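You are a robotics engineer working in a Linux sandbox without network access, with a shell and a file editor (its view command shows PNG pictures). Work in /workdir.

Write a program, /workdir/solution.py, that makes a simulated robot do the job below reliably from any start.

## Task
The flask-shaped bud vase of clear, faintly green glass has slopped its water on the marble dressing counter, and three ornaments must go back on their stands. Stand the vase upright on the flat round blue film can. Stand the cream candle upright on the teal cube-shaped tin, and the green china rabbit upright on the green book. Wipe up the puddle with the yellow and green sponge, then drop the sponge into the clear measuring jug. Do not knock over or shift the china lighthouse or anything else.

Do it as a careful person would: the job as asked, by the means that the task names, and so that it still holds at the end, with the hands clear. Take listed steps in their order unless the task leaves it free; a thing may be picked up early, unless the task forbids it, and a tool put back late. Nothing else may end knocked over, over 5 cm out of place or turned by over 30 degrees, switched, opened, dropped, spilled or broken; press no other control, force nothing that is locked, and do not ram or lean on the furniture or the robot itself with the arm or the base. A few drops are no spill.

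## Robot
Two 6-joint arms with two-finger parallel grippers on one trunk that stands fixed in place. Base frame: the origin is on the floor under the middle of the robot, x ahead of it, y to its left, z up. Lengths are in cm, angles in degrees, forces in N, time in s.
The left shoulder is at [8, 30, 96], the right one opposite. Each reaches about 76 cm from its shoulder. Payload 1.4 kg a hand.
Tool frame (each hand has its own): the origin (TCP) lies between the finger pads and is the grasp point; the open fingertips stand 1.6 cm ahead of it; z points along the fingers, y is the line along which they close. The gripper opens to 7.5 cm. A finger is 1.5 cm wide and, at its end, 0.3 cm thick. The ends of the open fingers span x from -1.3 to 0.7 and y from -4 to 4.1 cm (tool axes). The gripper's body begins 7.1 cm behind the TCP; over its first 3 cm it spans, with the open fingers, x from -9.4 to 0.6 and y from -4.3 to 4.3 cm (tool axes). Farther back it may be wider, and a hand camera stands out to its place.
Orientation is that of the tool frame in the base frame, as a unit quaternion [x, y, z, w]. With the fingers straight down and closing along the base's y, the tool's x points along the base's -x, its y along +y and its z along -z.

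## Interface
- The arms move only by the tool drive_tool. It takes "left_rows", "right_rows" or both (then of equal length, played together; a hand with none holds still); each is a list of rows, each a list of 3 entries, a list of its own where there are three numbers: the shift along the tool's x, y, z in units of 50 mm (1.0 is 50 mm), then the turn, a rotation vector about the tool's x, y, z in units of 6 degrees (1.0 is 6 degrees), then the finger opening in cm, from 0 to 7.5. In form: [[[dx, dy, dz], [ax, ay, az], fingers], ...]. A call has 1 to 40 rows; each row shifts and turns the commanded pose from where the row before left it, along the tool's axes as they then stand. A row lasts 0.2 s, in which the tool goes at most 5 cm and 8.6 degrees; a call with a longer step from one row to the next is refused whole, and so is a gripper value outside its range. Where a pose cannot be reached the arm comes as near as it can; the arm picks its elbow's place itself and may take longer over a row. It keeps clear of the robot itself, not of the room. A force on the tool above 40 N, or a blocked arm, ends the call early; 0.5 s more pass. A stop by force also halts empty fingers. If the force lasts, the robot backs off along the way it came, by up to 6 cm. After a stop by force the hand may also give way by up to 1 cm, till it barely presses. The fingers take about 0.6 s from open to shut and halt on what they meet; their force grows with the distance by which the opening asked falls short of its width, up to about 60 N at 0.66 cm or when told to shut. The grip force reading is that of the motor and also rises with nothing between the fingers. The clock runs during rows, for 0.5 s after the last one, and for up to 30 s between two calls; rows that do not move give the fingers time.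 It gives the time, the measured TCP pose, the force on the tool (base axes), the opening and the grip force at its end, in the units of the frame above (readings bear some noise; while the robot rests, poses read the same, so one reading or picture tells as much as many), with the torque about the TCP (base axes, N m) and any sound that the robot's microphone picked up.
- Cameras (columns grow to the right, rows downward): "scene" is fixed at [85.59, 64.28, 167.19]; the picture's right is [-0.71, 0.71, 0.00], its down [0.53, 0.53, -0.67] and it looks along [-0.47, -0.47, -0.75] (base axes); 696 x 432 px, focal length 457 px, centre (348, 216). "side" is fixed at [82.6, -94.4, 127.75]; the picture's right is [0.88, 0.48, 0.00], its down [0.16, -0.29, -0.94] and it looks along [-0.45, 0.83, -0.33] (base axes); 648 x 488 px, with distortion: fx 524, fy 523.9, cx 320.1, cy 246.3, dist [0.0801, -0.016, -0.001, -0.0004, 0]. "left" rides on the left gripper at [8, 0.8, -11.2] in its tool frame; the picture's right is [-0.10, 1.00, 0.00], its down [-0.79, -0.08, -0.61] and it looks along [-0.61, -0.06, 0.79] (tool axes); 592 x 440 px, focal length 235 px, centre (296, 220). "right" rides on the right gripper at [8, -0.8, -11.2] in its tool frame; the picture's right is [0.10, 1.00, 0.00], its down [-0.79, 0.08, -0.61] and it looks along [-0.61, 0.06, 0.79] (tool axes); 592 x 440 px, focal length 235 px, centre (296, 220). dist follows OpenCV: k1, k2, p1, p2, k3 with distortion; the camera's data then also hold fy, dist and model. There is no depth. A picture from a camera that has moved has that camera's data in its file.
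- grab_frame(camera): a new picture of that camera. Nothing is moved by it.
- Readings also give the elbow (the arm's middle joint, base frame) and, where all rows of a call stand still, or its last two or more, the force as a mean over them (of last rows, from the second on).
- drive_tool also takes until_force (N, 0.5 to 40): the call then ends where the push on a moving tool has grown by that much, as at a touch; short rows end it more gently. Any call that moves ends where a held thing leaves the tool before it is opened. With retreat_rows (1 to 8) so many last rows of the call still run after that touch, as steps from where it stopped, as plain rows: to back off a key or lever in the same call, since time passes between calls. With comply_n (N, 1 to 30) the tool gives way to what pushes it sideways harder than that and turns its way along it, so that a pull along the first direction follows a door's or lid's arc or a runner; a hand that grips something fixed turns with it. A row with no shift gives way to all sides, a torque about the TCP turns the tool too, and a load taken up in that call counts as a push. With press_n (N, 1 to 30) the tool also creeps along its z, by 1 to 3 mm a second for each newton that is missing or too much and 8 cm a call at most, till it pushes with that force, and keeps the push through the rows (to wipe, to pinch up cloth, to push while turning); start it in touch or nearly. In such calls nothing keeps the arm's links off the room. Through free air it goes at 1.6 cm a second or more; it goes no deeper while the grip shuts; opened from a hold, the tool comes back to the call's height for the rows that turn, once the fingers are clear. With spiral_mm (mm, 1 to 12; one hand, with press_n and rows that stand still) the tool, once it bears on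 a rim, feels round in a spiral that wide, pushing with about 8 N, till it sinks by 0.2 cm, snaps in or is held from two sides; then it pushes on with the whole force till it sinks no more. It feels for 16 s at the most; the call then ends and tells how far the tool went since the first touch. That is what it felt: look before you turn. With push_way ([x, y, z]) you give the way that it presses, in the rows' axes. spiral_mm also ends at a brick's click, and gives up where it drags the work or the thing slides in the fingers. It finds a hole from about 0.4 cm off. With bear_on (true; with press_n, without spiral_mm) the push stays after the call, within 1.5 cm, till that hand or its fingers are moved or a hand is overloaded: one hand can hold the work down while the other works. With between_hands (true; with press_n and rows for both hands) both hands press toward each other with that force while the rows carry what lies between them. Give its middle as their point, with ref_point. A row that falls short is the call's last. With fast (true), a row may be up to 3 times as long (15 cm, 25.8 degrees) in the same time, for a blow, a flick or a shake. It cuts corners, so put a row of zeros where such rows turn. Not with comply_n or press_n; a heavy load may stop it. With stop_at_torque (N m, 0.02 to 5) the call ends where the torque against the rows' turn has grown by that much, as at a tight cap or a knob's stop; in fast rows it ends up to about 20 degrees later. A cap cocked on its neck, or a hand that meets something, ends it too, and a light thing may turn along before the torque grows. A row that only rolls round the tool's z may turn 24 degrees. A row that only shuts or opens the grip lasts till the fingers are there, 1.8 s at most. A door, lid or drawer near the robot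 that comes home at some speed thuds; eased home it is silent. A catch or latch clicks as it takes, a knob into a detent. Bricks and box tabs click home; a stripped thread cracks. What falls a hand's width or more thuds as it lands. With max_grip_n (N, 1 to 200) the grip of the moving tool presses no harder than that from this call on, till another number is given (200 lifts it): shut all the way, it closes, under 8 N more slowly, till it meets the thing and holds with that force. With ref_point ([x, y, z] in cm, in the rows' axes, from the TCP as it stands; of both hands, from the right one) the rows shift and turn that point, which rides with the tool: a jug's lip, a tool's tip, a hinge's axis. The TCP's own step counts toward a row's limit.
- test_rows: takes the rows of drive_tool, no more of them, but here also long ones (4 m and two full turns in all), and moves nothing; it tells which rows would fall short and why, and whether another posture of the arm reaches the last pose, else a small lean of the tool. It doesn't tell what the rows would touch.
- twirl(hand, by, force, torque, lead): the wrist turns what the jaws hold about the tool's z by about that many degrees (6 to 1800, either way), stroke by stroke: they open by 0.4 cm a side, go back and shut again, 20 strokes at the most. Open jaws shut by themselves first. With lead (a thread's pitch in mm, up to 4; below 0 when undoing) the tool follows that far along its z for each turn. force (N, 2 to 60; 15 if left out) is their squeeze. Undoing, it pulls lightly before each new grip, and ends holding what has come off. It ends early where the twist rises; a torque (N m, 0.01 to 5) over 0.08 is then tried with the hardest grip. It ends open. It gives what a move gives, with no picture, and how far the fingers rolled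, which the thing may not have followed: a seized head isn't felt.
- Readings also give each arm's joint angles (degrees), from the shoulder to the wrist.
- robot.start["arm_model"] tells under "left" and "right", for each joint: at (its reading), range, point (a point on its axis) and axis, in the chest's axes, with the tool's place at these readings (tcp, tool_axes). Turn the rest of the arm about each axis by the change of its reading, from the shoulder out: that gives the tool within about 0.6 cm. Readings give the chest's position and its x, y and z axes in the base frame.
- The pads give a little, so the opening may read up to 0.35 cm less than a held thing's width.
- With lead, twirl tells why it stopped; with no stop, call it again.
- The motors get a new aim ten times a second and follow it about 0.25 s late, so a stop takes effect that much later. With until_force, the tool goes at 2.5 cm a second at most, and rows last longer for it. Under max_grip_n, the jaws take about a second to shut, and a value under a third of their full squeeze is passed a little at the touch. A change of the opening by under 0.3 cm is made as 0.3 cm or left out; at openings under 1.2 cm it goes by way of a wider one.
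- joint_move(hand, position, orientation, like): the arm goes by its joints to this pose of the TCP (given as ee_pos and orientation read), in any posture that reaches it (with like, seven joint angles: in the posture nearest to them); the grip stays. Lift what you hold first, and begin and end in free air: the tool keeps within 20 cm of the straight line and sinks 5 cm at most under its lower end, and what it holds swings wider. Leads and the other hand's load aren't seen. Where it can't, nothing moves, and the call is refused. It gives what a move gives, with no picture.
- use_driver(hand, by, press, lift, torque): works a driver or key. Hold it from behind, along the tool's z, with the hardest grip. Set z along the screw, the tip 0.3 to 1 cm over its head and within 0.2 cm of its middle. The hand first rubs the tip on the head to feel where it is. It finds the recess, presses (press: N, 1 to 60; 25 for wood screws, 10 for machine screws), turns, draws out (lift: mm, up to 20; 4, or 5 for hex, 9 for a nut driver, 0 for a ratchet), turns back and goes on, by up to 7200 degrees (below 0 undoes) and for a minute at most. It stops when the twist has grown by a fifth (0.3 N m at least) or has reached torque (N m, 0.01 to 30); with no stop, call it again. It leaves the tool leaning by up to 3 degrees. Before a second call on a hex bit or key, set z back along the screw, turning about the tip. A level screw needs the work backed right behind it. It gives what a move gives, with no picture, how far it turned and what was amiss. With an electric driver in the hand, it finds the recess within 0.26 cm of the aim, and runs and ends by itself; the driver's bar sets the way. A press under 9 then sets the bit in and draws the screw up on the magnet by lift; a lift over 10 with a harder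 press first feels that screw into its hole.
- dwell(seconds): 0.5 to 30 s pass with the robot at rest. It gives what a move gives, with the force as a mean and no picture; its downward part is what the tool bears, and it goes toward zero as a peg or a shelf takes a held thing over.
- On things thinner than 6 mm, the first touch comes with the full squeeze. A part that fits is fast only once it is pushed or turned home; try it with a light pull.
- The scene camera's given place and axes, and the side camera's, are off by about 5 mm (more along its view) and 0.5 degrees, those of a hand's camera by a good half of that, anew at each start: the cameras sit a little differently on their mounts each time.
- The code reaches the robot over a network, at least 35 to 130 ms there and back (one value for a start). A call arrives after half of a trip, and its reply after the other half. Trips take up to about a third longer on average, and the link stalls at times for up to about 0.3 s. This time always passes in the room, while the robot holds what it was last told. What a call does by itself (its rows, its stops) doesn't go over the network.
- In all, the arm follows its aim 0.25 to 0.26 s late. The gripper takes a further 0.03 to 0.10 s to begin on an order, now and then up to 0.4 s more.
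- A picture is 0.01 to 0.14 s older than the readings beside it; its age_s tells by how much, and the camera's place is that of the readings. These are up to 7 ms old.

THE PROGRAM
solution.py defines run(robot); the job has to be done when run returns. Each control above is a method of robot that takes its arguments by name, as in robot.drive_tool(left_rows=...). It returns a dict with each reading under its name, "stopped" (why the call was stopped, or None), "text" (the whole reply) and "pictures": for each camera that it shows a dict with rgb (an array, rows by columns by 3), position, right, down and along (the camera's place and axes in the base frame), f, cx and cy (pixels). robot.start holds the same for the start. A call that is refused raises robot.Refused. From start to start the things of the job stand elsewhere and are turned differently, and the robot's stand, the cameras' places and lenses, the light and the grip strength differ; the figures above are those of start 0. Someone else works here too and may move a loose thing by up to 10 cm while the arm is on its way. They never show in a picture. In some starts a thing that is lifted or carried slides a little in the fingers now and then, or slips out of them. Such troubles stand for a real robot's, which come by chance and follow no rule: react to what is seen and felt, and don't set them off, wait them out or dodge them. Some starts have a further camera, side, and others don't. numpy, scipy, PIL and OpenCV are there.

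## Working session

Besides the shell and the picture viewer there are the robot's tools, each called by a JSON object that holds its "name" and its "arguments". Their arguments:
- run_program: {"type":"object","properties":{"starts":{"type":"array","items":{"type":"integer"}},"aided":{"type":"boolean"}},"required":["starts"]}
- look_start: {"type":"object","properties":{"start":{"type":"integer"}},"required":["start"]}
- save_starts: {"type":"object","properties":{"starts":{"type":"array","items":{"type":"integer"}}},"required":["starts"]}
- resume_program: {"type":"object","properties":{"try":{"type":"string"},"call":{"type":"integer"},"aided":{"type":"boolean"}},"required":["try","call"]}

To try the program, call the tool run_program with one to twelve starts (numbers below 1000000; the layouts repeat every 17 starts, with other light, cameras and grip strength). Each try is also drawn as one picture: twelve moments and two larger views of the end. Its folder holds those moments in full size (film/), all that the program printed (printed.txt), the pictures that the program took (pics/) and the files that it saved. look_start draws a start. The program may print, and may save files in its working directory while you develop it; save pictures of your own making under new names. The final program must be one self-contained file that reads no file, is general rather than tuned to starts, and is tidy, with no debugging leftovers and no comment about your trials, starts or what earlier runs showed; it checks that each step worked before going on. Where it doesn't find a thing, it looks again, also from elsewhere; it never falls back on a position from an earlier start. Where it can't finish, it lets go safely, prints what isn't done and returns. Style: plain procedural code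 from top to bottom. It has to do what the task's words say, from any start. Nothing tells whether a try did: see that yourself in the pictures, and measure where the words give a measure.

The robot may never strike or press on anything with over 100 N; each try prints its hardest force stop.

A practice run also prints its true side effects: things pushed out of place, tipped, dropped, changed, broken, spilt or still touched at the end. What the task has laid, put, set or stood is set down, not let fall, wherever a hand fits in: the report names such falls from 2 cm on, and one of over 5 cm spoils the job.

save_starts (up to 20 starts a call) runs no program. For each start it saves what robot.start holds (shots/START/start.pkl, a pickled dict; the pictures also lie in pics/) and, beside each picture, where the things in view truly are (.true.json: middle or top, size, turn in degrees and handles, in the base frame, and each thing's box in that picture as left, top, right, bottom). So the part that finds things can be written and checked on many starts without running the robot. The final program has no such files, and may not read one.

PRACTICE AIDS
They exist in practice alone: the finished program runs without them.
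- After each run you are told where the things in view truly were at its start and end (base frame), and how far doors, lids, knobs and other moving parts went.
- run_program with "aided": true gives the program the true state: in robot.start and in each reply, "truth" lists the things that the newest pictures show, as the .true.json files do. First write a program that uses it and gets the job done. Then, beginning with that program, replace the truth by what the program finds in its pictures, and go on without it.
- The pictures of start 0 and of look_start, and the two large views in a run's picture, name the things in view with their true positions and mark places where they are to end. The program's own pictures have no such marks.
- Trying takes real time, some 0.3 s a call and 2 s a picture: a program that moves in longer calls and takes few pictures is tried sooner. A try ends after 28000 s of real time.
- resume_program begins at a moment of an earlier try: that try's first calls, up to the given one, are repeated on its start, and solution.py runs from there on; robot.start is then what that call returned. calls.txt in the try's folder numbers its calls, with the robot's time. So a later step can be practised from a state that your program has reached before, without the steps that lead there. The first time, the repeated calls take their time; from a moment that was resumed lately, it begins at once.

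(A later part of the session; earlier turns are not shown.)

```bash
cd /workdir; sed -n 420,830p dev/final.py
```

```text
def free_spots(name, spots):
    """Those of the places where the thing could stand: on the counter and not in another thing."""
    free = spots[:, 0] > place_of('counter')[0] + 1
    for other in known_things():
        if other != name and abs(place_of(other)[2] - spots[0, 2]) < 1:
            free &= np.linalg.norm(spots - place_of(other), axis=1) > GIRTH[name] + GIRTH[other] - 1
    return free


def search(name, views, middle, reach, step=1.0, turns=None):
    """The best pose of the thing around the middle in all views together, its score, how much shows."""
    if turns is None:
        turns = np.radians(np.arange(0, PERIOD.get(name, 1), 45 if name == 'rabbit' else 15))
    spots = grid(*(np.arange(-r, r + step / 2, step) for r in reach), [0])
    if step >= 1 and name != 'counter':
        spots = spots[free_spots(name, spots + middle[:3, 3])]
    if step >= 1 and name in PAINTS and len(spots):
        centres = (spots + apply(middle, PAINTED[name][len(PAINTED[name]) // 3].mean(0)))[None]
        hints = [sample(cv2.blur(paint(v, name), (9, 9)), project(v, centres))[0] for v in views]
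        spots = spots[np.max(hints, 0) > .1]
    best = (-9, middle, 0)
    tiles = np.round(spots / 9)
    for tile in np.unique(tiles, axis=0):
        near = spots[(tiles == tile).all(1)]
        base = shifted(middle, near.mean(0))
        masks = [open_mask(view, hiding(view, name, base)) for view in views]
        for turn in turns:
            pose = base.copy()
            pose[:3, :3] = make_pose(turn=UP * turn)[:3, :3] @ base[:3, :3]
            score, shown = np.sum([match(view, name, pose, near - near.mean(0), mask, .3 + .35 * step)
                                   for view, mask in zip(views, masks)], 0)
            k = np.argmax(score)
            if score[k] > best[0]:
                best = (score[k], shifted(pose, near[k] - near.mean(0)), shown[k])
    if step >= 1 and best[0] > -9:
        turns = np.radians(np.arange(-2, 3) * (12 if name == 'rabbit' else 4)) if name in PERIOD else [0]
        return search(name, views, best[1], np.minimum(reach, 1.2), .3, turns)
    return best[1], best[0] / max(best[2], .5), best[2]


def search_counter(name, views):
    """Search the whole front of the counter; for the lighthouse, the part where the ornaments are."""
    middle, reach = place_of('counter') + [17, 0, 0], 68
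    ornaments = [place_of(other)[1] for other in STAND_OF if other in belief]
    if name == 'lighthouse' and ornaments:
        middle[1], reach = np.mean(ornaments), 32
    return search(name, views, make_pose(middle), (16, reach))


def register(view):
    """A first rough fix of a hand camera: the error that brings the known things into place."""
    slot = SLOT[view['camera']]
    cover = memory['cover'][slot, slot] + np.diag([.1] * 3 + [1e-4] * 3)
    root, draw = np.linalg.cholesky(cover), np.random.default_rng(0)
    names = [name for name in known_things() if name != 'jug' and not carried(name)]
    masks = {name: open_mask(view, hiding(view, name, belief[name])) for name in names}
    axes, pivot = view['pivot'][:3, :3], view['pivot'][:3, 3]
    best = np.zeros(6)
    for spread in (1.2, .5, .2):
        tries = np.vstack([best, best + spread * draw.standard_normal((900, 6))])
        errors = tries @ root.T
        score = -.025 * (tries ** 2).sum(1)
        for name in names:
            shifts = errors[:, :3] @ axes.T + np.cross(errors[:, 3:] @ axes.T, middle_of(name) - pivot)
            score += np.maximum(match(view, name, belief[name], -shifts, masks[name], .8)[0], 0)
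        best = tries[np.argmax(score)]
    return root @ best


def edge_offsets(view, name, reach):
    """Outline points, their outward ways, and how far out the edge truly lies, in pixels."""
    points, normals = edge_of(view, name, belief[name], 70)
    if not len(points):
        return points, normals, np.zeros(0), np.zeros(0)
    scale = view['f'] / depth_of(view, points)
    steps = np.linspace(-1, 1, 41) * (np.maximum(reach * scale, 2) + 1.5)[:, None]
    rays = project(view, points)[:, None] + steps[..., None] * normals[:, None]
    seen = sample(open_mask(view, hiding(view, name, belief[name])), rays).min(1) > .5
    colour = sample(paint(view, name), rays)
    level = np.clip(colour[:, :14].mean(1, keepdims=True) / 2, .3, .5)
    run = np.cumsum(colour - level, 1)
    k, row = run.argmax(1), np.arange(len(points))
    offsets = (steps[row, k] + steps[row, np.minimum(k + 1, 40)]) / 2
    clear = (run[row, k] > .2 * (k + 1)) & (run[row, k] - run[:, -1] > .15 * (40 - k))
    astride = rays[row, k][:, None] + [[-2.5], [2.5]] * normals[:, None]
    step = np.diff(sample(view['colour'], astride), axis=1)[:, 0] * [2, 2, 1]
    good = seen & clear & (k > 3) & (k < 37) & (np.linalg.norm(step, axis=1) > .1)    # shadows have no sharp edge
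    if reach < .7:
        slope = np.linalg.norm(np.diff(sample(view['rgb'].astype(np.float32), rays), axis=1), axis=2)
        halfway = (steps[:, 1:] + steps[:, :-1]) / 2
        weight = (slope * np.exp(-.5 * ((halfway - offsets[:, None]) / 1.5) ** 2)) ** 3 + 1e-9
        offsets = (weight * halfway).sum(1) / weight.sum(1)
    return points[good], normals[good], offsets[good], scale[good]


def nudge(change, views):
    """Move all beliefs by their share of a change."""
    for name, slot in SLOT.items():
        if name in belief:
            step = make_pose(change[slot][:3], change[slot][3:])
            if name in SHAPES or name == 'counter':
                place = place_of(name) + step[:3, 3]
                belief[name] = step @ belief[name]
                belief[name][:3, 3] = place
            else:
                belief[name] = belief[name] @ step
    for view in views:
        aim(view)


def refine(views, names, moved):
    """Fit cameras and things to the outlines: an iterated Kalman step. moved is the change so far."""
    prior = np.linalg.inv(memory['cover'])
    for reach in (1.5, 1.2, .9, .6, .45, .35):
        normal, pull = prior.copy(), -prior @ moved
        for view, shown in zip(views, names):
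            for name in shown:
                points, normals, offsets, scale = edge_offsets(view, name, reach)
                if len(points) < 5:
                    continue
                ahead = project(view, points[:, None] + .01 * np.eye(3)) - project(view, points)[:, None]
                slope = np.einsum('nij,nj->ni', ahead, normals) / .01
                axes, pivot = view['pivot'][:3, :3], view['pivot'][:3, 3]
                rows = np.zeros((len(points), len(moved)))
                rows[:, SLOT[name]] = np.c_[slope, np.cross(points - place_of(name), slope)]
                rows[:, SLOT[view['camera']]] = -np.c_[slope @ axes, np.cross(points - pivot, slope) @ axes]
                noise = np.hypot(.5, .06 * scale)
                weight = 1 / (1 + (offsets / np.maximum(reach * scale / 2.5, noise)) ** 2)
                weight *= min(.5, (8 if name == 'counter' else 20) / len(points)) / noise ** 2
                normal += rows.T @ (rows * weight[:, None])
                pull += rows.T @ (offsets * weight)
        change = np.linalg.solve(normal, pull)
        nudge(change, views)
        moved = moved + change
    memory['cover'] = np.linalg.inv(normal)


def carried(name):
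    return any(thing == name for thing, _ in holding.values())


def fit_at(view, name):
    """The thing's score within a little of where it is believed to be, and how much of it shows."""
    shifts = grid(*[[-.6, -.3, 0, .3, .6]] * 2, [0])
    score, shown = match(view, name, belief[name], shifts, open_mask(view, hiding(view, name, belief[name])))
    k = np.argmax(score)
    return score[k] / max(shown[k], .05), shown[k]


def settle(views):
    """Bring the beliefs into line with the views, by the things that are where they should be."""
    moved = np.zeros(len(memory['cover']))
    for view in views:
        if view['camera'] in SIDE:
            moved[SLOT[view['camera']]] = register(view)
    nudge(moved, views)
    names = [['counter'] + [name for name in known_things() if name not in ('jug', 'lighthouse')
                            and not carried(name) and fit_at(view, name)[0] > .15] for view in views]
    refine(views, names, moved)


def adopt(name, pose, spread=1.0):
    """Believe anew that the thing stands in this pose."""
    belief[name] = pose
    memory['sights'][name] = {}
    doubt(name, (spread, spread, .03), (.1, .1, 8 if name in PERIOD else .1), afresh=True)


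def find_mount(hand, pictures):
    """Find the hand camera's true seat from where its own open fingers show."""
    view = make_view(hand, pictures[-1])
    view['eye'] = view['seat']
    light = np.mean([p['rgb'].mean(2) / np.percentile(p['rgb'], 90) for p in pictures], 0).astype(np.float32)
    shifts = grid(*[np.arange(-.9, .91, .075)] * 3)
    score = -.02 * (shifts ** 2).sum(1)
    for side in (1, -1):
        corners = (FINGER_EDGE + [0, reading[hand + '_width'] / 2, 0]) * [1, side, 1]
        for a, b, count in zip(corners, corners[1:], (10, 3, 3, 2, 6, 4, 4)):
            along = project(view, b) - project(view, a)
            outward = side * along[::-1] * [1, -1] / np.linalg.norm(along)
            pixels = project(view, np.linspace(a, b, 2 * count + 1)[1::2] - shifts[:, None])
            score += (sample(light, pixels + outward) - sample(light, pixels - outward)).sum(1) / 64
    mount[hand] = shifts[np.argmax(score)]


def find_counter(views):
    """Find the counter's front edge."""
    belief['counter'] = search('counter', views, make_pose([40, 0, COUNTER_Z]), (16, 0))[0]
    doubt('counter', (1, .01, .02), (.02, .02, 1), afresh=True)


def find(names, views, least):
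    """Search afresh for these things, and believe in those that score at least so much."""
    for name in names:
        pose, score, _ = search_counter(name, views)
        belief.pop(name, None)
        if score > least:
            adopt(name, pose)


def find_missing(views):
    find([name for name in SHAPES if name not in belief], views, .25)


def find_all(views):
    """Find the things: the plainest in the scene camera first, then all in all views together."""
    find(('book', 'can', 'tin', 'sponge', 'vase'), [view for view in views if view['camera'] == 'scene'], .35)
    settle(views)
    find(SHAPES, views, .3)
    settle(views)
    find_missing(views)


# ---------------------------------------------------------------- keeping track

def grab(cameras):
    """New views from those of the cameras that there are."""
    views = []
    for camera in cameras:
        if camera in robot.start['pictures']:
            views.append(make_view(camera, robot.grab_frame(camera=camera)['pictures'][camera]))
    return views


def evidence(views, name):
    """The thing's score where it is believed to be, over all views, and how much of it shows."""
    scores, shown = np.array([fit_at(view, name) for view in views]).T
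    return scores @ shown / max(shown.sum(), .5), shown.sum()


def area_of(view, name):
    return silhouette(view, [apply(belief[name], part) for part in SHAPES[name]], 2) > 0


def remember(views):
    """Keep for each thing the newest picture of each fixed camera in which the arms leave it free."""
    for name in known_things():
        for view in views:
            area = area_of(view, name)
            free = view['camera'] not in SIDE and view['robot'][area].sum() < .05 * area.sum()
            if free and evidence(views, name)[0] > .4:
                memory['sights'][name][view['camera']] = view['colour']


def unchanged(views, name):
    """Whether the fixed cameras show the thing's place just as they did while it stood there."""
    likeness = []
    for view in views:
        if view['camera'] in memory['sights'][name]:
            area = area_of(view, name)
            shown = area & (open_mask(view, hiding(view, name, belief[name])) > 0)
            if shown.sum() > .3 * area.sum():
                then, now = memory['sights'][name][view['camera']][shown], view['colour'][shown]
                then, now = (((colour - colour.mean(0)) * [3, 3, 1]).ravel() for colour in (then, now))
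                likeness.append(np.corrcoef(then, now)[0, 1])
    return min(likeness, default=0) > .88


def follow(views, name):
    """Find a thing again that is no longer where it was. True if it has been moved."""
    score, shown = evidence(views, name)
    if shown < .5 and name not in memory['lost']:
        return False
    memory['usual'][name] = max(score, memory['usual'].get(name, .6))
    if score > .7 * memory['usual'][name]:
        memory['lost'].discard(name)
        return False
    if score > 0 and name not in memory['lost'] and unchanged(views, name):
        return False
    areas = [([*place_of(name)[:2], COUNTER_Z], 12)]
    areas += [(top_of(stand), GIRTH[stand]) for stand in STAND_OF.values() if stand in belief and name in LOOSE
              and np.linalg.norm((place_of(stand) - place_of(name))[:2]) < 16]
    pose, best, _ = max((search(name, views, make_pose(middle), (reach, reach)) for middle, reach in areas),
                        key=lambda found: found[1])
    if best < .5 and score < .25:
        far_pose, far_best, _ = search_counter(name, views)
        if far_best > max(best + .15, .42):
            pose, best = far_pose, far_best
    moved = best > max(.3, score + .12 + .15 / max(shown, .5))
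    if moved:
        adopt(name, pose)
    if moved or score > .2:
        memory['lost'].discard(name)
    elif score < .05 and shown > .8:
        memory['lost'].add(name)
    return moved


def check_facing(views, name):
    """From near by, try again which way the thing faces."""
    (_, score, _), (pose, best, _) = (search(name, views, belief[name], (.6, .6), .3, np.radians(turns))
                                      for turns in ([-15, 0, 15], range(30, 331, 15)))
    if best > score + .04:
        adopt(name, pose, .3)


def track_held(hand, views):
    """See how the thing now sits in the hand: it may have slid or swung between the pads."""
    name, seat = holding[hand]
    tool = true_pose(hand)
    belief[name] = tool @ seat
    doubt(name, .15, .5, afresh=True)
    x, y, z = tool[:3, :3].T
    swing = 2.5 if name == 'sponge' or evidence(views, name)[0] < .45 else .6
    slips = np.array([np.r_[.3 * x, 0, 0, 0], np.r_[.3 * z, 0, 0, 0], np.r_[.4 * UP, 0, 0, 0],
                      np.radians(swing) * np.r_[np.cross(y, place_of(name) - tool[:3, 3]), y]])
    memory['cover'][SLOT[name], SLOT[name]] += slips.T @ slips
    refine(views, [[name]] * len(views), np.zeros(len(memory['cover'])))
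    holding[hand] = name, np.linalg.inv(true_pose(hand)) @ belief[name]


def look(*cameras):
    """Take pictures and bring the beliefs up to date."""
    views = grab(cameras)
    for name in known_things():
        doubt(name, (.06, .06, 0), 0)
    settle(views)
    if len(views) > 1 and any([follow(views, name) for name in known_things() if not carried(name)]):
        settle(views)
    for hand in holding:
        track_held(hand, views)
    remember(views)
    return views


def look_round(*hands):
    return look(*hands, 'scene', 'side')


# ---------------------------------------------------------------- the puddle

CELL = .25


def counter_cells():
    """The front part of the counter as an array of points."""
    ahead, along = np.arange(.8, 25, CELL), np.arange(-35, 45, CELL)
    return apply(belief['counter'], grid(ahead, along, [0])).reshape(len(ahead), len(along), 3)


def wetness(views, cells, scale):
    """For each cell, how wet it looks: 1 is as much darker and bluer as water is than the dry marble
    within about scale cm."""
    total, weight = np.zeros(cells.shape[:2]), np.zeros(cells.shape[:2])
    for view in views:
        pixels = project(view, cells)
        red, blue, light = sample(view['colour'], pixels).transpose(2, 0, 1)
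        seen = sample(open_mask(view, known_things()) * view['exposed'], pixels) > .9
        seen &= depth_of(view, cells) > 3
        seen &= (np.hypot(red, blue) < .12) & (light > -.6)
        seen = cv2.erode(seen.astype(np.uint8), np.ones((5, 5), np.uint8)).astype(np.float32)
        signs = cv2.GaussianBlur(np.dstack([(blue - red) / .02, -light / .06]), (0, 0), 1)
        dry = seen
        for _ in range(4):
            excess = signs - (cv2.GaussianBlur(signs * dry[..., None], (0, 0), scale / CELL)
                              / (cv2.GaussianBlur(dry, (0, 0), scale / CELL)[..., None] + 1e-6))
            wet, in_shade = excess.min(2), excess.max(2) > 3
            dry = seen * np.clip(1.3 - 3 * wet, .01, 1) * ~in_shade
        steepness = (view['eye'][2, 3] - COUNTER_Z) / np.linalg.norm(cells - view['eye'][:3, 3], axis=2)
        total += np.clip(wet, -.3, 1.2) * seen * ~in_shade * steepness ** 2
        weight += seen * steepness ** 2
    for name in known_things():
        if place_of(name)[2] < COUNTER_Z + 1:
            total *= np.linalg.norm(cells - place_of(name), axis=2) > GIRTH[name] + min(2.5, HEIGHT[name] / 2)
    return total / (weight + 1e-6), weight > 0


def patches(mask):
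    """The mask without its specks and thin lines."""
    return cv2.morphologyEx(mask.astype(np.uint8), cv2.MORPH_OPEN, np.ones((3, 3), np.uint8)) > 0


def widened(mask, by):
    return cv2.distanceTransform((~mask).astype(np.uint8), cv2.DIST_L2, 3) * CELL < by


def find_puddle(views):
    """The puddle as a mask of cells, or None: unlike shadows, it is the same compact patch in all looks."""
    cells = counter_cells()
    wet, _ = wetness(views, cells, 4.5)
    memory['wet'].append(wet)
    core, round_about = (cv2.blur(np.mean(memory['wet'], 0), (size, size), borderType=cv2.BORDER_CONSTANT)
                         for size in (23, 55))
    middle = np.unravel_index(np.argmax(core - round_about), core.shape)
    mask = patches(wet > .55 * core[middle]) & (np.linalg.norm(cells - cells[middle], axis=2) < 8)
    _, labels = cv2.connectedComponents(widened(mask, .6).astype(np.uint8))
    mask &= labels == labels[middle]
    return mask if core[middle] > .35 and mask.any() else None


def water_left(views, puddle):
    """What is still wet in and round the puddle, and the share of the puddle that shows."""
    wet, seen = wetness(views, counter_cells(), 2.5)
    mask = patches(wet > .5) & widened(puddle, 4)
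    return mask, seen[puddle].mean()

# ---------------------------------------------------------------- reach and room

UPPER_ARM, FOREARM = 26.4, 25.22
# What a thing takes up, as upright prisms: half length, half width, corner radius, height.
BULK = {
    'book': [(6.25, 9, 0, 2.5)],
    'can': [(0, 0, 6.6, 1.9)],
    'tin': [(4, 4, .5, 8)],
    'sponge': [(4.5, 3, 0, 3.2)],
    'rabbit': [(0, 0, 3.5, 7.5), (0, 0, 2, 10.1)],
    'vase': [(0, 0, 3.4, 5), (0, 0, 2.2, 13)],
    'candle': [(0, 0, 2.6, 10.6)],
    'lighthouse': [(0, 0, 3, 1.5), (0, 0, 2.2, 12.7)],
    'jug': [(0, 0, 6, 14.5)],
```

```bash
cd /workdir; sed -n 830,1200p dev/final.py
```

```text
    'jug': [(0, 0, 6, 14.5)],
}
JUG_HANDLE = (0, 0, 10.2, 12.5)     # it is hard to see, so it is taken to be on any side
# The clutter at the back of the counter: how far behind the front edge it begins, how high it is.
CLUTTER = [(28, 7), (34, 22)]
# The hand as balls (x, y, z, radius) in the tool frame; a finger's y counts from its inner face.
FINGER_BALLS = np.array([[-.1, .1, 1, .7], [-.6, 0, -.4, 1.1], [-1.2, 0, -2.3, 1.6],
                         [-.8, .9, -4.8, 1.6], [-3.6, .9, -5, 1.6], [-6, .9, -6.8, 1.6]])
BODY_BALLS = np.vstack([grid([-7.6, -4.3, -1], [-2.8, 0, 2.8], [-8.6], [2]),
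                        [[-4.4, 0, -12.5, 3.2], [-4.4, 0, -17, 3.2], [-10.5, 0, -17, 4], [-4.4, 0, -23, 4.5],
                         [3, 0, -12.5, 1.5], [8.3, 0, -11.8, 2.4]]])
IMPOSSIBLE = 100


def joint_room(hand, poses):
    """How many degrees the joints have to spare at these poses; below zero is out of reach."""
    poses = poses @ np.linalg.inv(belief[hand])
    x, z = poses[..., :3, 0], poses[..., :3, 2]
    wrist = poses[..., :3, 3] - 16.61 * z - 4.43 * x - [6, 30 * SIDE[hand], 96]
    radius = np.hypot(wrist[..., 0], wrist[..., 1])
    out = wrist * [1, 1, 0] / radius[..., None]
    pitch = np.arctan2((z * out).sum(-1), z[..., 2]) % (2 * np.pi)
    swing = np.arcsin((z * np.cross(UP, out)).sum(-1))
    level = out * np.cos(pitch)[..., None] - UP * np.sin(pitch)[..., None]
    roll = np.arctan2((np.cross(level, x) * z).sum(-1), (level * x).sum(-1))
    ahead, above = radius - 2 - 7.41 * np.sin(pitch), wrist[..., 2] - 7.41 * np.cos(pitch)
    stretch = (ahead ** 2 + above ** 2 - UPPER_ARM ** 2 - FOREARM ** 2) / (2 * UPPER_ARM * FOREARM)
    elbow = np.arccos(np.clip(stretch, -1, 1))
    shoulder = np.arctan2(ahead, above) - np.arctan2(FOREARM * np.sin(elbow), UPPER_ARM + FOREARM * np.cos(elbow))
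    flex = pitch - shoulder - elbow - np.radians(13.75)
    elbow, flex, swing, roll = np.abs(np.degrees([elbow, flex, swing, roll]))
    return np.min([elbow / 2 - 9 - 100 * np.maximum(stretch - 1, 0), 150 - elbow,
                   88 - flex, 70 - swing, 116 - roll, 3 * (radius - 8)], 0)


def outside(a, b):
    """The signed distance from a corner, given the signed distances from its two faces."""
    return np.hypot(np.maximum(a, 0), np.maximum(b, 0)) + np.minimum(np.maximum(a, b), 0)


def gap_to(name, points, prisms=None):
    x, y, z = np.moveaxis(apply(np.linalg.inv(belief[name]), points), -1, 0)
    return np.min([outside(outside(abs(x) - length, abs(y) - width) - radius, abs(z - top / 2) - top / 2)
                   for length, width, radius, top in prisms or BULK[name]], 0)


def hand_balls(opening):
    finger = FINGER_BALLS + [0, opening / 2, 0, 0]
    return np.vstack([finger, finger * [1, -1, 1, 1], BODY_BALLS])


def loaded_balls(hand):
    """The hand as it is now, with points on what it holds."""
    balls = hand_balls(reading[hand + '_width'])
    if hand not in holding:
        return balls
    name, seat = holding[hand]
    points = np.vstack(SHAPES[name])
    points = apply(seat, points[::len(points) // 30 | 1])
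    return np.vstack([balls, np.c_[points, np.zeros(len(points))]])


def clearance(poses, balls, leave_out=()):
    """At each pose, the least gap between the balls and what stands about."""
    points = np.einsum('...ij,kj->...ki', poses[..., :3, :3], balls[:, :3]) + poses[..., None, :3, 3]
    back, height, radius = points[..., 0] - place_of('counter')[0], points[..., 2] - COUNTER_Z, balls[:, 3]
    gaps = [outside(start - back, height - top) - radius for start, top in CLUTTER]
    gaps += [gap_to(name, points) - radius for name in known_things()
             if name not in leave_out and not carried(name)]
    gaps.append(2.5 * (outside(-back, height) - radius))
    if 'jug' in belief:
        gaps.append(np.maximum(gap_to('jug', points, [JUG_HANDLE]) - radius, .6))
    return np.min(gaps, 0).min(-1)


def strain(room):
    return (np.clip(15 - room, 0, 60) / 6) ** 2


def price(hand, poses, balls, leave_out=()):
    """What speaks against each pose: little room in the joints, or little room round the hand."""
    gap, room = clearance(poses, balls, leave_out), joint_room(hand, poses)
    return np.maximum(3.5 - gap, 0) ** 2 / 2 + strain(room) + IMPOSSIBLE * ((gap < .2) | (room < 3))


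def bent_ways(hand, start, goal, bends):
    """Ways from start to goal, each bent at two stops: by share, rise, pull, swerve and lean."""
    knots = np.concatenate([np.zeros_like(bends[:, :1]), bends, np.zeros_like(bends[:, :1])], 1)
    knots[:, -1, 0] = 1
    blend = np.maximum(0, 1 - np.abs(np.linspace(0, 3, 25)[:, None] - np.arange(4)))
    share, rise, pull, swerve, lean = np.moveaxis(blend @ knots, -1, 0)[..., None]
    places = start[:3, 3] + share * (goal[:3, 3] - start[:3, 3])
    out = (places - [6, 30 * SIDE[hand], 0]) * [1, 1, 0]
    out /= np.linalg.norm(out, axis=-1, keepdims=True)
    across = np.cross(UP, out)
    turns = (Rotation.from_rotvec((-np.radians(lean) * across).reshape(-1, 3)) * Rotation.from_matrix(start[:3, :3])
             * Rotation.from_rotvec((share * turn_between(start, goal)).reshape(-1, 3)))
    ways = np.tile(np.eye(4), (*places.shape[:2], 1, 1))
    ways[..., :3, :3] = turns.as_matrix().reshape(*places.shape, 3)
    ways[..., :3, 3] = places + rise * UP - pull * out + swerve * across
    return ways


def find_way(hand, goal):
    """A short way with room to spare, or None. What is held stays upright, low and over the counter."""
    balls, leaning = loaded_balls(hand), 3 if hand in holding else 12
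    draw = np.random.default_rng(len(reading['text']))
    best = np.array([[.25, 0, 0, 0, 0], [.75, 0, 0, 0, 0]])
    for spread, share in [(1, 1)] * 3 + [(.8, .3), (.4, .3)] * 4 + [(.15, .5)] * 2:
        changes = draw.standard_normal((50, 2, 5)) * (draw.random((50, 2, 5)) < share)
        bends = best + spread * changes * [.2, 7, 7, 4, leaning]
        bends[0] = best
        bends[..., 0] = np.clip(bends[..., 0], 0, 1)
        bends[..., 4] = np.clip(bends[..., 4], -3 * leaning, 3 * leaning)
        ways = bent_ways(hand, true_pose(hand), goal, bends)
        prices = price(hand, ways, balls)
        if hand in holding:
            foot = (ways @ holding[hand][1])[..., :3, 3] - place_of('counter')
            prices += .2 * np.abs(foot[..., 2] - 2.2) + np.clip(5 - foot[..., 0], 0, 6) ** 2 / 4
        steps = np.linalg.norm(np.diff(ways[..., :3, 3], axis=1), axis=-1)
        total = ((prices[:, 1:] + 1) * (steps + .3)).sum(1) + .1 * np.abs(bends[..., 4]).sum(1)
        k = np.argmin(total)
        best = bends[k]
    return ways[k, 2::2] if prices[k, 4:].max() < IMPOSSIBLE else None


# ---------------------------------------------------------------- moving

def put_at(name, spot):
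    """Expect the thing, turned as it is, to stand upright on the spot; a look has to confirm it."""
    axes = belief[name][:3, :3]
    adopt(name, make_pose(spot, UP * np.arctan2(axes[1, 0], axes[0, 0])), .5)
    memory['lost'].add(name)


def send(rows, **options):
    """Play rows for one or both hands. False if they were cut short."""
    before = {hand: read_pose(hand) for hand in rows}
    count = max(map(len, rows.values()))
    for some in rows.values():
        some += [[[0, 0, 0], [0, 0, 0], some[-1][2]]] * (count - len(some))
    for first in range(0, count, 40):
        try:
            reading.update(robot.drive_tool(**{hand + '_rows': some[first:first + 40]
                                               for hand, some in rows.items()}, **options))
        except robot.Refused as refusal:
            reading.update(stopped=str(refusal), text='')
        stopped, short = reading['stopped'] or '', 'out of reach' in reading['text']
        if stopped or short:
            break
    for hand, pose in before.items():
        way = np.linalg.norm(read_pose(hand)[:3, 3] - pose[:3, 3])
        way += np.degrees(np.linalg.norm(turn_between(pose, read_pose(hand)))) / 3
        doubt_hand(hand, way + 30 * short)
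        if hand in holding:
            name, seat = holding[hand]
            belief[name] = true_pose(hand) @ seat
            if 'left the tool' in stopped or reading[hand + '_width'] < 1.5:
                del holding[hand]
                halfway = (pose @ belief[hand] @ seat + belief[name])[:2, 3] / 2
                put_at(name, [*halfway, COUNTER_Z])
    return not (stopped or short)


def rows_along(hand, way, pace):
    rows, last = [], read_pose(hand)
    for goal in way:
        for pose in between(last, goal @ np.linalg.inv(belief[hand]), pace, min(8, 3 * pace)):
            shift = last[:3, :3].T @ (pose[:3, 3] - last[:3, 3])
            turn = np.degrees(turn_between(last, pose))
            rows.append([(shift / 5).tolist(), (turn / 6).tolist(), memory['opening'][hand]])
            last = pose
    return rows


def drive(hand, way, pace, **options):
    """Take the hand through the poses, by at most pace cm a row."""
    return send({hand: rows_along(hand, way, pace)}, **options)


def miss(hand, goal):
    """How far the hand is from the goal, in cm, with 6 degrees counted as one."""
    pose = true_pose(hand)
    return max(np.linalg.norm(goal[:3, 3] - pose[:3, 3]), np.degrees(np.linalg.norm(turn_between(pose, goal))) / 6)


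def move(hand, goal, pace=1.5, within=.3):
    """Go straight to the goal and make up for what the soft joints lag; False if held up."""
    if joint_room(hand, goal) < -1:
        return False
    added = 0
    for attempt in range(6):
        added += miss(hand, goal) * (attempt > 0)
        if miss(hand, goal) < within or added > 4:
            break
        if not drive(hand, [goal], pace):
            return False
    return miss(hand, goal) < within + .8


def line_up(hand, goal):
    """Come to the goal along the fingers. With the joints' slack so taken up, the hand goes on straight."""
    for _ in range(4):
        off = apply(np.linalg.inv(goal), true_pose(hand)[:3, 3])
        if (np.abs(off) < [.7, .25, .6]).all():
            break
        if not drive(hand, [backed(goal, 2.5), goal], 1.5):
            return False
    return miss(hand, goal) < 1.3


def rise(hand, by):
    """Lift the hand, and draw it in as far as its reach asks."""
    pose = true_pose(hand)
    inward = ([6, 30 * SIDE[hand], 0] - pose[:3, 3]) * [1, 1, 0]
    goals = np.array([shifted(pose, by * UP + share * inward) for share in np.arange(0, .1, .02)])
    move(hand, goals[np.argmax(np.minimum(joint_room(hand, goals), 3))], 1, within=1.5)


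def travel(hand, goal):
    """Go round whatever is in the way to the goal; False if there is no way or it was held up."""
    if miss(hand, goal) > 2:
        way = find_way(hand, goal)
        if way is None or not drive(hand, way, 2 if hand in holding else 3.5):
            return False
    return move(hand, goal, within=.8)


def set_fingers(hand, opening, **options):
    memory['opening'][hand] = opening
    send({hand: [[[0, 0, 0], [0, 0, 0], opening]] * 3}, **options)


def backed(pose, distance):
    return pose @ make_pose([0, 0, -distance])

# ---------------------------------------------------------------- looking about

def home_pose(hand):
    return tool_pose([26, 32 * SIDE[hand], 106], -10 * SIDE[hand], 22) @ belief[hand]


def viewing_pose(hand, y):
    """A pose high before the counter's edge, at y or as near as the hand gets, for its camera to look."""
    y = SIDE[hand] * max(y * SIDE[hand], 6)
    return tool_pose([max(place_of('counter')[0] - 8, 24), y, 111], (y - 30 * SIDE[hand]) * 1.2, 30) @ belief[hand]


def go_home(hand):
    for _ in range(3):
        if travel(hand, home_pose(hand)):
            break
        rise(hand, 3)


def survey():
    """Raise both hands, look at the counter and find everything."""
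    send({hand: rows_along(hand, [shifted(read_pose(hand), [-2, 0, 9]), home_pose(hand)], 3) for hand in SIDE})
    find_counter(grab(['scene']))
    send({hand: rows_along(hand, [viewing_pose(hand, 23 * SIDE[hand])], 3) for hand in SIDE})
    views = []
    for hand in SIDE:
        picture = robot.grab_frame(camera=hand)['pictures'][hand]
        find_mount(hand, [robot.start['pictures'][hand], picture])
        views.append(make_view(hand, picture))
    send({hand: rows_along(hand, [home_pose(hand)], 3) for hand in SIDE})
    views += grab(['scene', 'side'])
    find_all(views)
    remember(views)
    memory['puddle'] = find_puddle(views)


def unseen(names):
    return [name for name in names if name not in belief or name in memory['lost']]


def locate(*names):
    """Make sure of where these things are, if need be by looking again from other places."""
    for left, right in ((30, -30), (10, -45), (45, -10), (20, -20)):
        if not unseen(names):
            break
        travel('left', viewing_pose('left', left))
        travel('right', viewing_pose('right', right))
        find_missing(look_round(*SIDE))
        for hand in SIDE:
            go_home(hand)
    return not unseen(names)


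# ---------------------------------------------------------------- taking a thing

# Per thing: height of the grasp, least and greatest width in the grip, squeeze in N, and how
# far the hand stands back from the grasp while its fingers are still clear of the thing.
HOLD = {'vase': (9, 2.4, 4.6, 25, 7.5), 'candle': (6.5, 4.4, 5.7, 25, 7.5),
        'rabbit': (3, 3.9, 5.9, 25, 9), 'sponge': (2.5, 2.5, 6.2, 10, 3.8)}
PAD_OFFSET = .5     # the pads' middle lies this far from the TCP, to the tool's -x
PALM = 6.3          # a held thing may reach this far back between the fingers


def grasps_of(name):
    """The ways to hold the thing, as tool poses in its own frame, and a price for each."""
    headings = {'rabbit': grid([0, 180], [-24, -12, 0, 12, 24]).sum(1), 'sponge': [0, 180]}
    options = grid(headings.get(name, np.arange(0, 360, 10)), np.arange(0, 71, 7),
                   [0, -8, 8, -16, 16] if name in headings else [0])
    poses, prices = [], []
    for heading, tilt, lean in options:
        pose = tool_pose(UP * HOLD[name][0], heading, tilt) @ make_pose([PAD_OFFSET, 0, 0], [np.radians(lean), 0, 0])
        shallow = max(0, -PALM - apply(np.linalg.inv(pose), np.vstack(SHAPES[name]))[:, 2].min())
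        askew = abs((heading + 90) % 180 - 90) if name in headings else 0
        slant = tilt / 12 if name == 'sponge' else (tilt - 30) / 22
        poses.append(backed(pose, shallow))
        prices.append(2 * shallow + (lean / 9) ** 2 + (askew / 20) ** 2 + slant ** 2)
    return np.array(poses), np.array(prices)


def setting_poses(pose, spot):
    """The poses in which a thing may stand on the spot, and a price for turning it so far."""
    spins = np.arange(-90, 91, 10)
    yaw = np.arctan2(pose[1, 0], pose[0, 0])
    return np.array([make_pose(spot, UP * (yaw + np.radians(spin))) for spin in spins]), (spins / 70) ** 2


def price_at(hand, name, poses):
    """The price of the hand at these poses round the thing, backed off from it, and lifting it."""
    distance = HOLD[name][4]
    stages = [poses, backed(poses, distance / 2), backed(poses, distance + 3), shifted(poses, 4 * UP)]
    return np.max([price(hand, stage, hand_balls(OPEN), [name]) for stage in stages], 0)


def choose_grasp(name, pose, spot, sweep=()):
    """The least price for taking the thing from the pose to the spot, with its hand and grasp.

    The hand should also be able to shift it from the spot by each step of the sweep.
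    """
    grasps, own_prices = grasps_of(name)
    goals, spin_prices = setting_poses(pose, spot)
    best = (np.inf, None, None)
    for hand in SIDE:
        prices = own_prices + price_at(hand, name, pose @ grasps)
        able = np.flatnonzero(prices < IMPOSSIBLE)
        if len(able):
            ends = goals @ grasps[able, None]
            strains = [strain(joint_room(hand, shifted(ends, step))) / 2 for step in sweep]
            prices = prices[able] + (price_at(hand, name, ends) + sum(strains) + spin_prices).min(1)
            if prices.min() < best[0]:
                best = (prices.min(), hand, grasps[able[prices.argmin()]])
    return best


def close_in(hand, name, grasp):
    """Bring the open fingers round the thing, looking on the way; False if it moves or is lost."""
    planned, distance = belief[name].copy(), HOLD[name][4]
    if not travel(hand, backed(planned @ grasp, distance + 3)):
        return False
    for k, stop in enumerate((distance, distance, distance / 2, 0, 0)):
        doubt(name, (.3, .3, 0), (0, 0, 3 if name in PERIOD else 0))
        if k == 0 or evidence(look(hand), name)[0] < .35:
            views = look_round(hand)
        if k == 0 and name == 'rabbit':
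            check_facing(views, name)
        swung = np.degrees(np.linalg.norm(turn_between(planned, belief[name])))
        if name in memory['lost'] or np.linalg.norm(place_of(name) - planned[:3, 3]) > 2 or swung > 20:
            return False
        goal = backed(belief[name] @ grasp, stop)
        off = apply(np.linalg.inv(goal), true_pose(hand)[:3, 3])
        if stop < distance and abs(off[1]) > .6 and not move(hand, backed(goal, -off[2])):
            return False
        if not (move if stop < distance else line_up)(hand, goal):
            return False
    return True
```

```bash
cd /workdir; sed -n 1200,1530p dev/final.py
```

```text
def take(hand, name, grasp):
    """Grip the thing and lift it a little; False if that fails, or if it slides and is put back."""
    height, narrowest, widest, squeeze, _ = HOLD[name]
    if not close_in(hand, name, grasp):
        return False
    set_fingers(hand, 0, max_grip_n=squeeze)
    if not narrowest < reading[hand + '_width'] < widest:
        return False
    seat = np.linalg.inv(true_pose(hand)) @ belief[name]
    seat[1, 3] -= apply(seat, UP * height)[1]
    holding[hand], level = (name, seat), place_of(name)[2]
    rise(hand, 3.5)
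    if hand in holding:
        look_round(hand)
        if np.linalg.norm((holding[hand][1] - seat)[:3, 3]) > 1.8:
            let_go(hand, level)
    return hand in holding


def withdraw(hand, name):
    """Open the fingers and draw them back from the thing."""
    if memory['opening'][hand] < OPEN:
        set_fingers(hand, OPEN)
    if name in belief and gap_to(name, true_pose(hand)[:3, 3]) < 4:
        rear = apply(np.linalg.inv(true_pose(hand)) @ belief[name], np.vstack(SHAPES[name]))[:, 2].min()
        drive(hand, [backed(true_pose(hand), np.clip(4.5 - rear, 2, HOLD[name][4] + 3))], 1.5)


# ---------------------------------------------------------------- setting it down

def holding_pose(hand, pose):
    """The hand's pose that puts the held thing in this pose."""
    return pose @ np.linalg.inv(holding[hand][1])


def bring_over(hand, where):
    """Carry the held thing to just over the spot that where() gives, which may move meanwhile."""
    name = holding[hand][0]
    for _ in range(5):
        goals, spin_prices = setting_poses(belief[name], where())
        goal = goals[np.argmin(price_at(hand, name, holding_pose(hand, goals)) + spin_prices)]
        for height in (3, 1.5):
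            pose = holding_pose(hand, shifted(goal, height * UP))
            arrived = travel(hand, pose) if height > 2 else move(hand, pose, 1, within=.5)
            if hand not in holding:
                return False
            look_round(hand)
            if not arrived or np.linalg.norm(where() - goal[:3, 3]) > 1.5:
                break
            goal[:3, 3] = where()
        else:
            if np.linalg.norm((where() - place_of(name))[:2]) > .8:
                move(hand, shifted(true_pose(hand), (where() - place_of(name)) * [1, 1, 0]), 1, within=.5)
            return hand in holding
    return False


def lower(hand, level):
    """Lower the held thing till the surface at this level bears it and the hand hardly sinks."""
    name, stalled = holding[hand][0], 0
    for _ in range(25):
        gap = place_of(name)[2] - level
        step = np.clip(gap, .6, 1.2)
        drive(hand, [shifted(true_pose(hand), -step * UP)], .6)
        new_gap = place_of(name)[2] - level
        stalled = stalled + step if gap - new_gap < step / 4 else 0
        if hand not in holding or new_gap < -.4 or stalled > (.5 if new_gap < .25 else 3):
            break


def let_go(hand, level):
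    """Set the held thing down where it is, draw back and look at it; False if it fell."""
    name = holding[hand][0]
    lower(hand, level)
    held = hand in holding
    if held:
        drive(hand, [shifted(true_pose(hand), .5 * UP)], .5)
        holding.pop(hand, None)
        put_at(name, [*place_of(name)[:2], level])
    withdraw(hand, name)
    look_round(hand)
    return held


def free_places(name):
    """Places on the front of the counter, and the room there from other things and the puddle."""
    spots = grid(np.arange(6, 20, 2) + place_of('counter')[0], np.arange(-44, 45, 2), [COUNTER_Z])
    room = [gap_to(other, spots + UP) for other in known_things() if other != name]
    if memory['puddle'] is not None:
        room.append(np.linalg.norm(spots[:, None] - counter_cells()[memory['puddle']], axis=2).min(1) + 2)
    return spots, np.min(room, 0)


def put_aside(hand):
    """Set the held thing down on the nearest free part of the counter."""
    name = holding[hand][0]
    spots, room = free_places(name)
    spot = spots[np.argmin(np.linalg.norm(spots - place_of(name), axis=1) + 5 * np.maximum(8 - room, 0))]
    bring_over(hand, lambda: spot)
    if hand in holding:
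        let_go(hand, COUNTER_Z)


# ---------------------------------------------------------------- the ornaments

def is_on_stand(name):
    stand = STAND_OF[name]
    return not unseen([name]) and stand in belief and np.linalg.norm(place_of(name) - top_of(stand)) < 2.2


def relay_spot(name, goal):
    """A free spot where one hand can leave the thing for the other, and the price of both ways."""
    spots, room = free_places(name)
    merit = np.minimum(room, 9) - .15 * np.abs(spots[:, 1]) - .1 * spots[:, 0]
    best = (np.inf, None)
    for _ in range(6):
        spot = spots[merit.argmax()]
        there = shifted(belief[name], spot - place_of(name))
        cost = (choose_grasp(name, belief[name], spot)[0] + choose_grasp(name, there, goal)[0]
                + 3 * max(0, 6.5 - room[merit.argmax()]))
        if cost < best[0]:
            best = (cost, spot)
        merit[np.linalg.norm(spots - spot, axis=1) < 4.5] = -np.inf
    return best


def stand_up(name):
    """Stand the ornament on its stand, with further tries till it has been set down and seen there."""
    stand, set_down = STAND_OF[name], False
    for _ in range(7):
        if not locate(name, stand) or set_down and is_on_stand(name):
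            return
        cost, hand, grasp = choose_grasp(name, belief[name], top_of(stand))
        relay_cost, spot = relay_spot(name, top_of(stand)) if cost > 12 else (np.inf, None)
        relay = relay_cost + 6 < cost
        if relay:
            cost, hand, grasp = choose_grasp(name, belief[name], spot)
        if cost > IMPOSSIBLE:
            return
        if take(hand, name, grasp) and bring_over(hand, lambda: spot if relay else top_of(stand)):
            set_down = let_go(hand, COUNTER_Z if relay else top_of(stand)[2]) and not relay
        elif hand in holding:
            put_aside(hand)
        withdraw(hand, name)
        go_home(hand)
        look_round(hand)


# ---------------------------------------------------------------- the sponge

def wiping_way(hand, wet):
    """Poses of the sponge that take it to and fro over the wet points, clear of all else."""
    low, high = wet.min(0), wet.max(0)
    middle, half = (low + high) / 2, (high - low) / 2
    lanes = np.linspace(-1, 1, int(half[0] / 1.7) + 1) * max(half[0] - 1.5, 0) * (half[0] >= 1.7)
    stroke = np.linspace(-1, 1, 9) * max(half[1] + .5, 4)
    wanted = np.vstack([grid([x], stroke[::(-1) ** k], [0]) for k, x in enumerate(lanes)])
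    shifts = grid(np.arange(-9, 9.1, .75), np.arange(-12, 12.1, .75), [0])
    best = (np.inf, None)
    for goal, spin_price in zip(*setting_poses(belief['sponge'], middle)):
        rim = apply(goal, grid([-4.5, -2, 2, 4.5], [-3, 0, 3], [1])) + shifts[:, None]
        room = np.min([gap_to(other, rim).min(1) for other in known_things() if other != 'sponge'], 0)
        prices = price(hand, holding_pose(hand, shifted(goal, shifts)), hand_balls(4.5))
        prices += IMPOSSIBLE * ((room < 1.2) | (middle[0] + shifts[:, 0] < place_of('counter')[0] + 4))
        chosen = (np.linalg.norm(wanted[:, None] - shifts, axis=2) + prices / 6).argmin(1)
        under = np.abs((wet[::3, None] - middle - shifts[chosen]) @ goal[:3, :2]) < [3.7, 2.2]
        cost = prices[chosen].max() + spin_price + 60 * (1 - under.all(2).any(1).mean())
        if cost < best[0]:
            best = (cost, shifted(goal, shifts[chosen]))
    return best[1] if best[0] < IMPOSSIBLE else None


def wipe(hand, wet):
    """Rub the held sponge over the wet points and back, lightly pressed down."""
    way = wiping_way(hand, wet)
    if way is None or not travel(hand, holding_pose(hand, shifted(way[0], 3 * UP))):
        return
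    look_round(hand)
    way = wiping_way(hand, wet)
    if way is None or not travel(hand, holding_pose(hand, shifted(way[0], 1.5 * UP))):
        return
    lower(hand, COUNTER_Z + .3)
    tool, start = true_pose(hand), place_of('sponge').copy()
    for poses in (way, way[::-1]):
        if hand in holding:
            level = shifted(tool, UP * (true_pose(hand) - tool)[2, 3])
            drive(hand, [shifted(level, (pose[:3, 3] - start) * [1, 1, 0]) for pose in poses], 2,
                  press_n=3, push_way=(-tool[2, :3]).tolist())
    if hand in holding:
        rise(hand, 4)


def hold_aside(hand, spot, height):
    """Carry the sponge well to the hand's own side of the spot, so that the cameras can see there."""
    steps = grid(np.arange(-2, 5, 2), SIDE[hand] * np.arange(10, 23, 2), [height])
    poses = shifted(true_pose(hand), spot + steps - place_of('sponge'))
    prices = price(hand, poses, loaded_balls(hand)) - np.abs(steps[:, 1]) / 2
    travel(hand, poses[prices.argmin()])


def wipe_dry(hand, puddle):
    """Wipe, hold the sponge aside and look, till no water shows. True once it is dry."""
    wet, middle = puddle, counter_cells()[puddle].mean(0)
    other = 'right' if hand == 'left' else 'left'
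    for height in (4, 9, 4, 9):     # the sponge's shadow may pass for water, so it shall not stay put
        wipe(hand, counter_cells()[wet])
        if hand in holding:
            hold_aside(hand, middle, height)
        if hand not in holding:
            return False
        travel(other, viewing_pose(other, middle[1] + 14 * SIDE[other]))
        views = look(other)
        go_home(other)
        left_over, shown = water_left(views + look_round(hand), puddle)
        if shown > .9:
            if left_over.sum() * CELL ** 2 < .7:
                return True
            wet = left_over
    return False


def dropping_pose(hand):
    """The hand's pose that holds the sponge end down in the mouth of the jug."""
    options = grid(np.arange(-60, 91, 10), np.arange(30, 81, 5))
    poses = np.array([tool_pose([0, 0, 0], *option) for option in options])
    corners = np.array([apply(pose @ holding[hand][1], SHAPES['sponge'][0]) for pose in poses])
    middles = corners.mean(1)
    poses[:, :3, 3] = top_of('jug') + 3 * UP - middles * [1, 1, 0]
    girth = np.linalg.norm((corners - middles[:, None])[..., :2], axis=2).max(1)
    prices = 3 * girth + sum(price(hand, shifted(poses, lift * UP), hand_balls(OPEN)) for lift in (0, 5))
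    return poses[prices.argmin()]


def drop_in_jug(hand):
    """Let the held sponge fall into the jug from its mouth."""
    for _ in range(5):
        goal = dropping_pose(hand)
        for lift in (5, 3, 0):
            jug = place_of('jug').copy()
            arrived = travel(hand, shifted(goal, 5 * UP)) if lift == 5 else move(hand, shifted(goal, lift * UP), 1, .5)
            if hand not in holding:
                return
            views = look_round(hand)
            adopt('jug', search('jug', views, belief['jug'], (1.2, 1.2), .3)[0], .3)
            if not arrived or 'jug' in memory['lost'] or np.linalg.norm(place_of('jug') - jug) > 1.5:
                break
            off = (top_of('jug') - middle_of('sponge')) * [1, 1, 0]
            goal[:2, 3] = (true_pose(hand)[:3, 3] + off)[:2]
        else:
            del holding[hand]
            put_at('sponge', place_of('jug'))
            set_fingers(hand, OPEN)
            rise(hand, 5)
            return


def is_in_jug(views):
    """Whether the sponge's colours show within the jug."""
    inside = apply(belief['jug'], np.vstack([ring(z, r, 12) for z in (2, 4, 6, 8) for r in (1, 2.5, 4)]))
    filled = weight = 0
    for view in views:
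        seen = open_mask(view, [name for name in known_things() if name not in ('jug', 'sponge')])
        colour = np.maximum(paint(view, 'sponge'), paint(view, 'vase'))
        filled += sample(colour * seen, project(view, inside[None])).mean()
        weight += sample(seen, project(view, inside[None])).mean()
    return filled / max(weight, .3) > .15


def locate_puddle():
    for left, right in ((23, -23), (8, -30), (30, -5)):
        travel('left', viewing_pose('left', left))
        travel('right', viewing_pose('right', right))
        puddle = find_puddle(look_round(*SIDE))
        if puddle is not None:
            memory['puddle'] = puddle
            break
    for hand in SIDE:
        go_home(hand)
    return memory['puddle']


def clean_up():
    """Wipe up the puddle and drop the sponge in the jug; whether each was seen to be done."""
    puddle, dry, in_jug = locate_puddle(), False, False
    for _ in range(6):
        if puddle is None or not locate('sponge', 'jug'):
            break
        cost, hand, grasp = choose_grasp('sponge', belief['sponge'], counter_cells()[puddle].mean(0),
                                         grid([-4, 4], [-6, 6], [0]))
        if cost > IMPOSSIBLE:
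            break
        if take(hand, 'sponge', grasp):
            dry = dry or wipe_dry(hand, puddle)
        if hand in holding:
            drop_in_jug(hand)
        if hand in holding:
            put_aside(hand)
        if np.linalg.norm(place_of('sponge') - place_of('jug')) > 1:
            withdraw(hand, 'sponge')
            go_home(hand)
            look_round(hand)
            continue
        go_home(hand)
        sponge = belief.pop('sponge')
        in_jug = is_in_jug(look_round(hand))
        if in_jug:
            break
        belief['sponge'] = sponge
    return dry, in_jug


def run(the_robot):
    begin(the_robot)
    survey()
    locate(*SHAPES)
    for name in 2 * list(STAND_OF):
        if not is_on_stand(name):
            stand_up(name)
    dry, in_jug = clean_up()
    for hand in SIDE:
        go_home(hand)
    look_round(*SIDE)
    undone = [f'the {name} is not seen on the {STAND_OF[name]}' for name in STAND_OF if not is_on_stand(name)]
    undone += ['the counter is not seen dry'] * (not dry) + ['the sponge is not seen in the jug'] * (not in_jug)
    print('Not done: ' + '; '.join(undone) if undone else 'All done.')
```

```bash
cd /workdir; cp dev/final.py solution.py
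```

```text
(no output)
```

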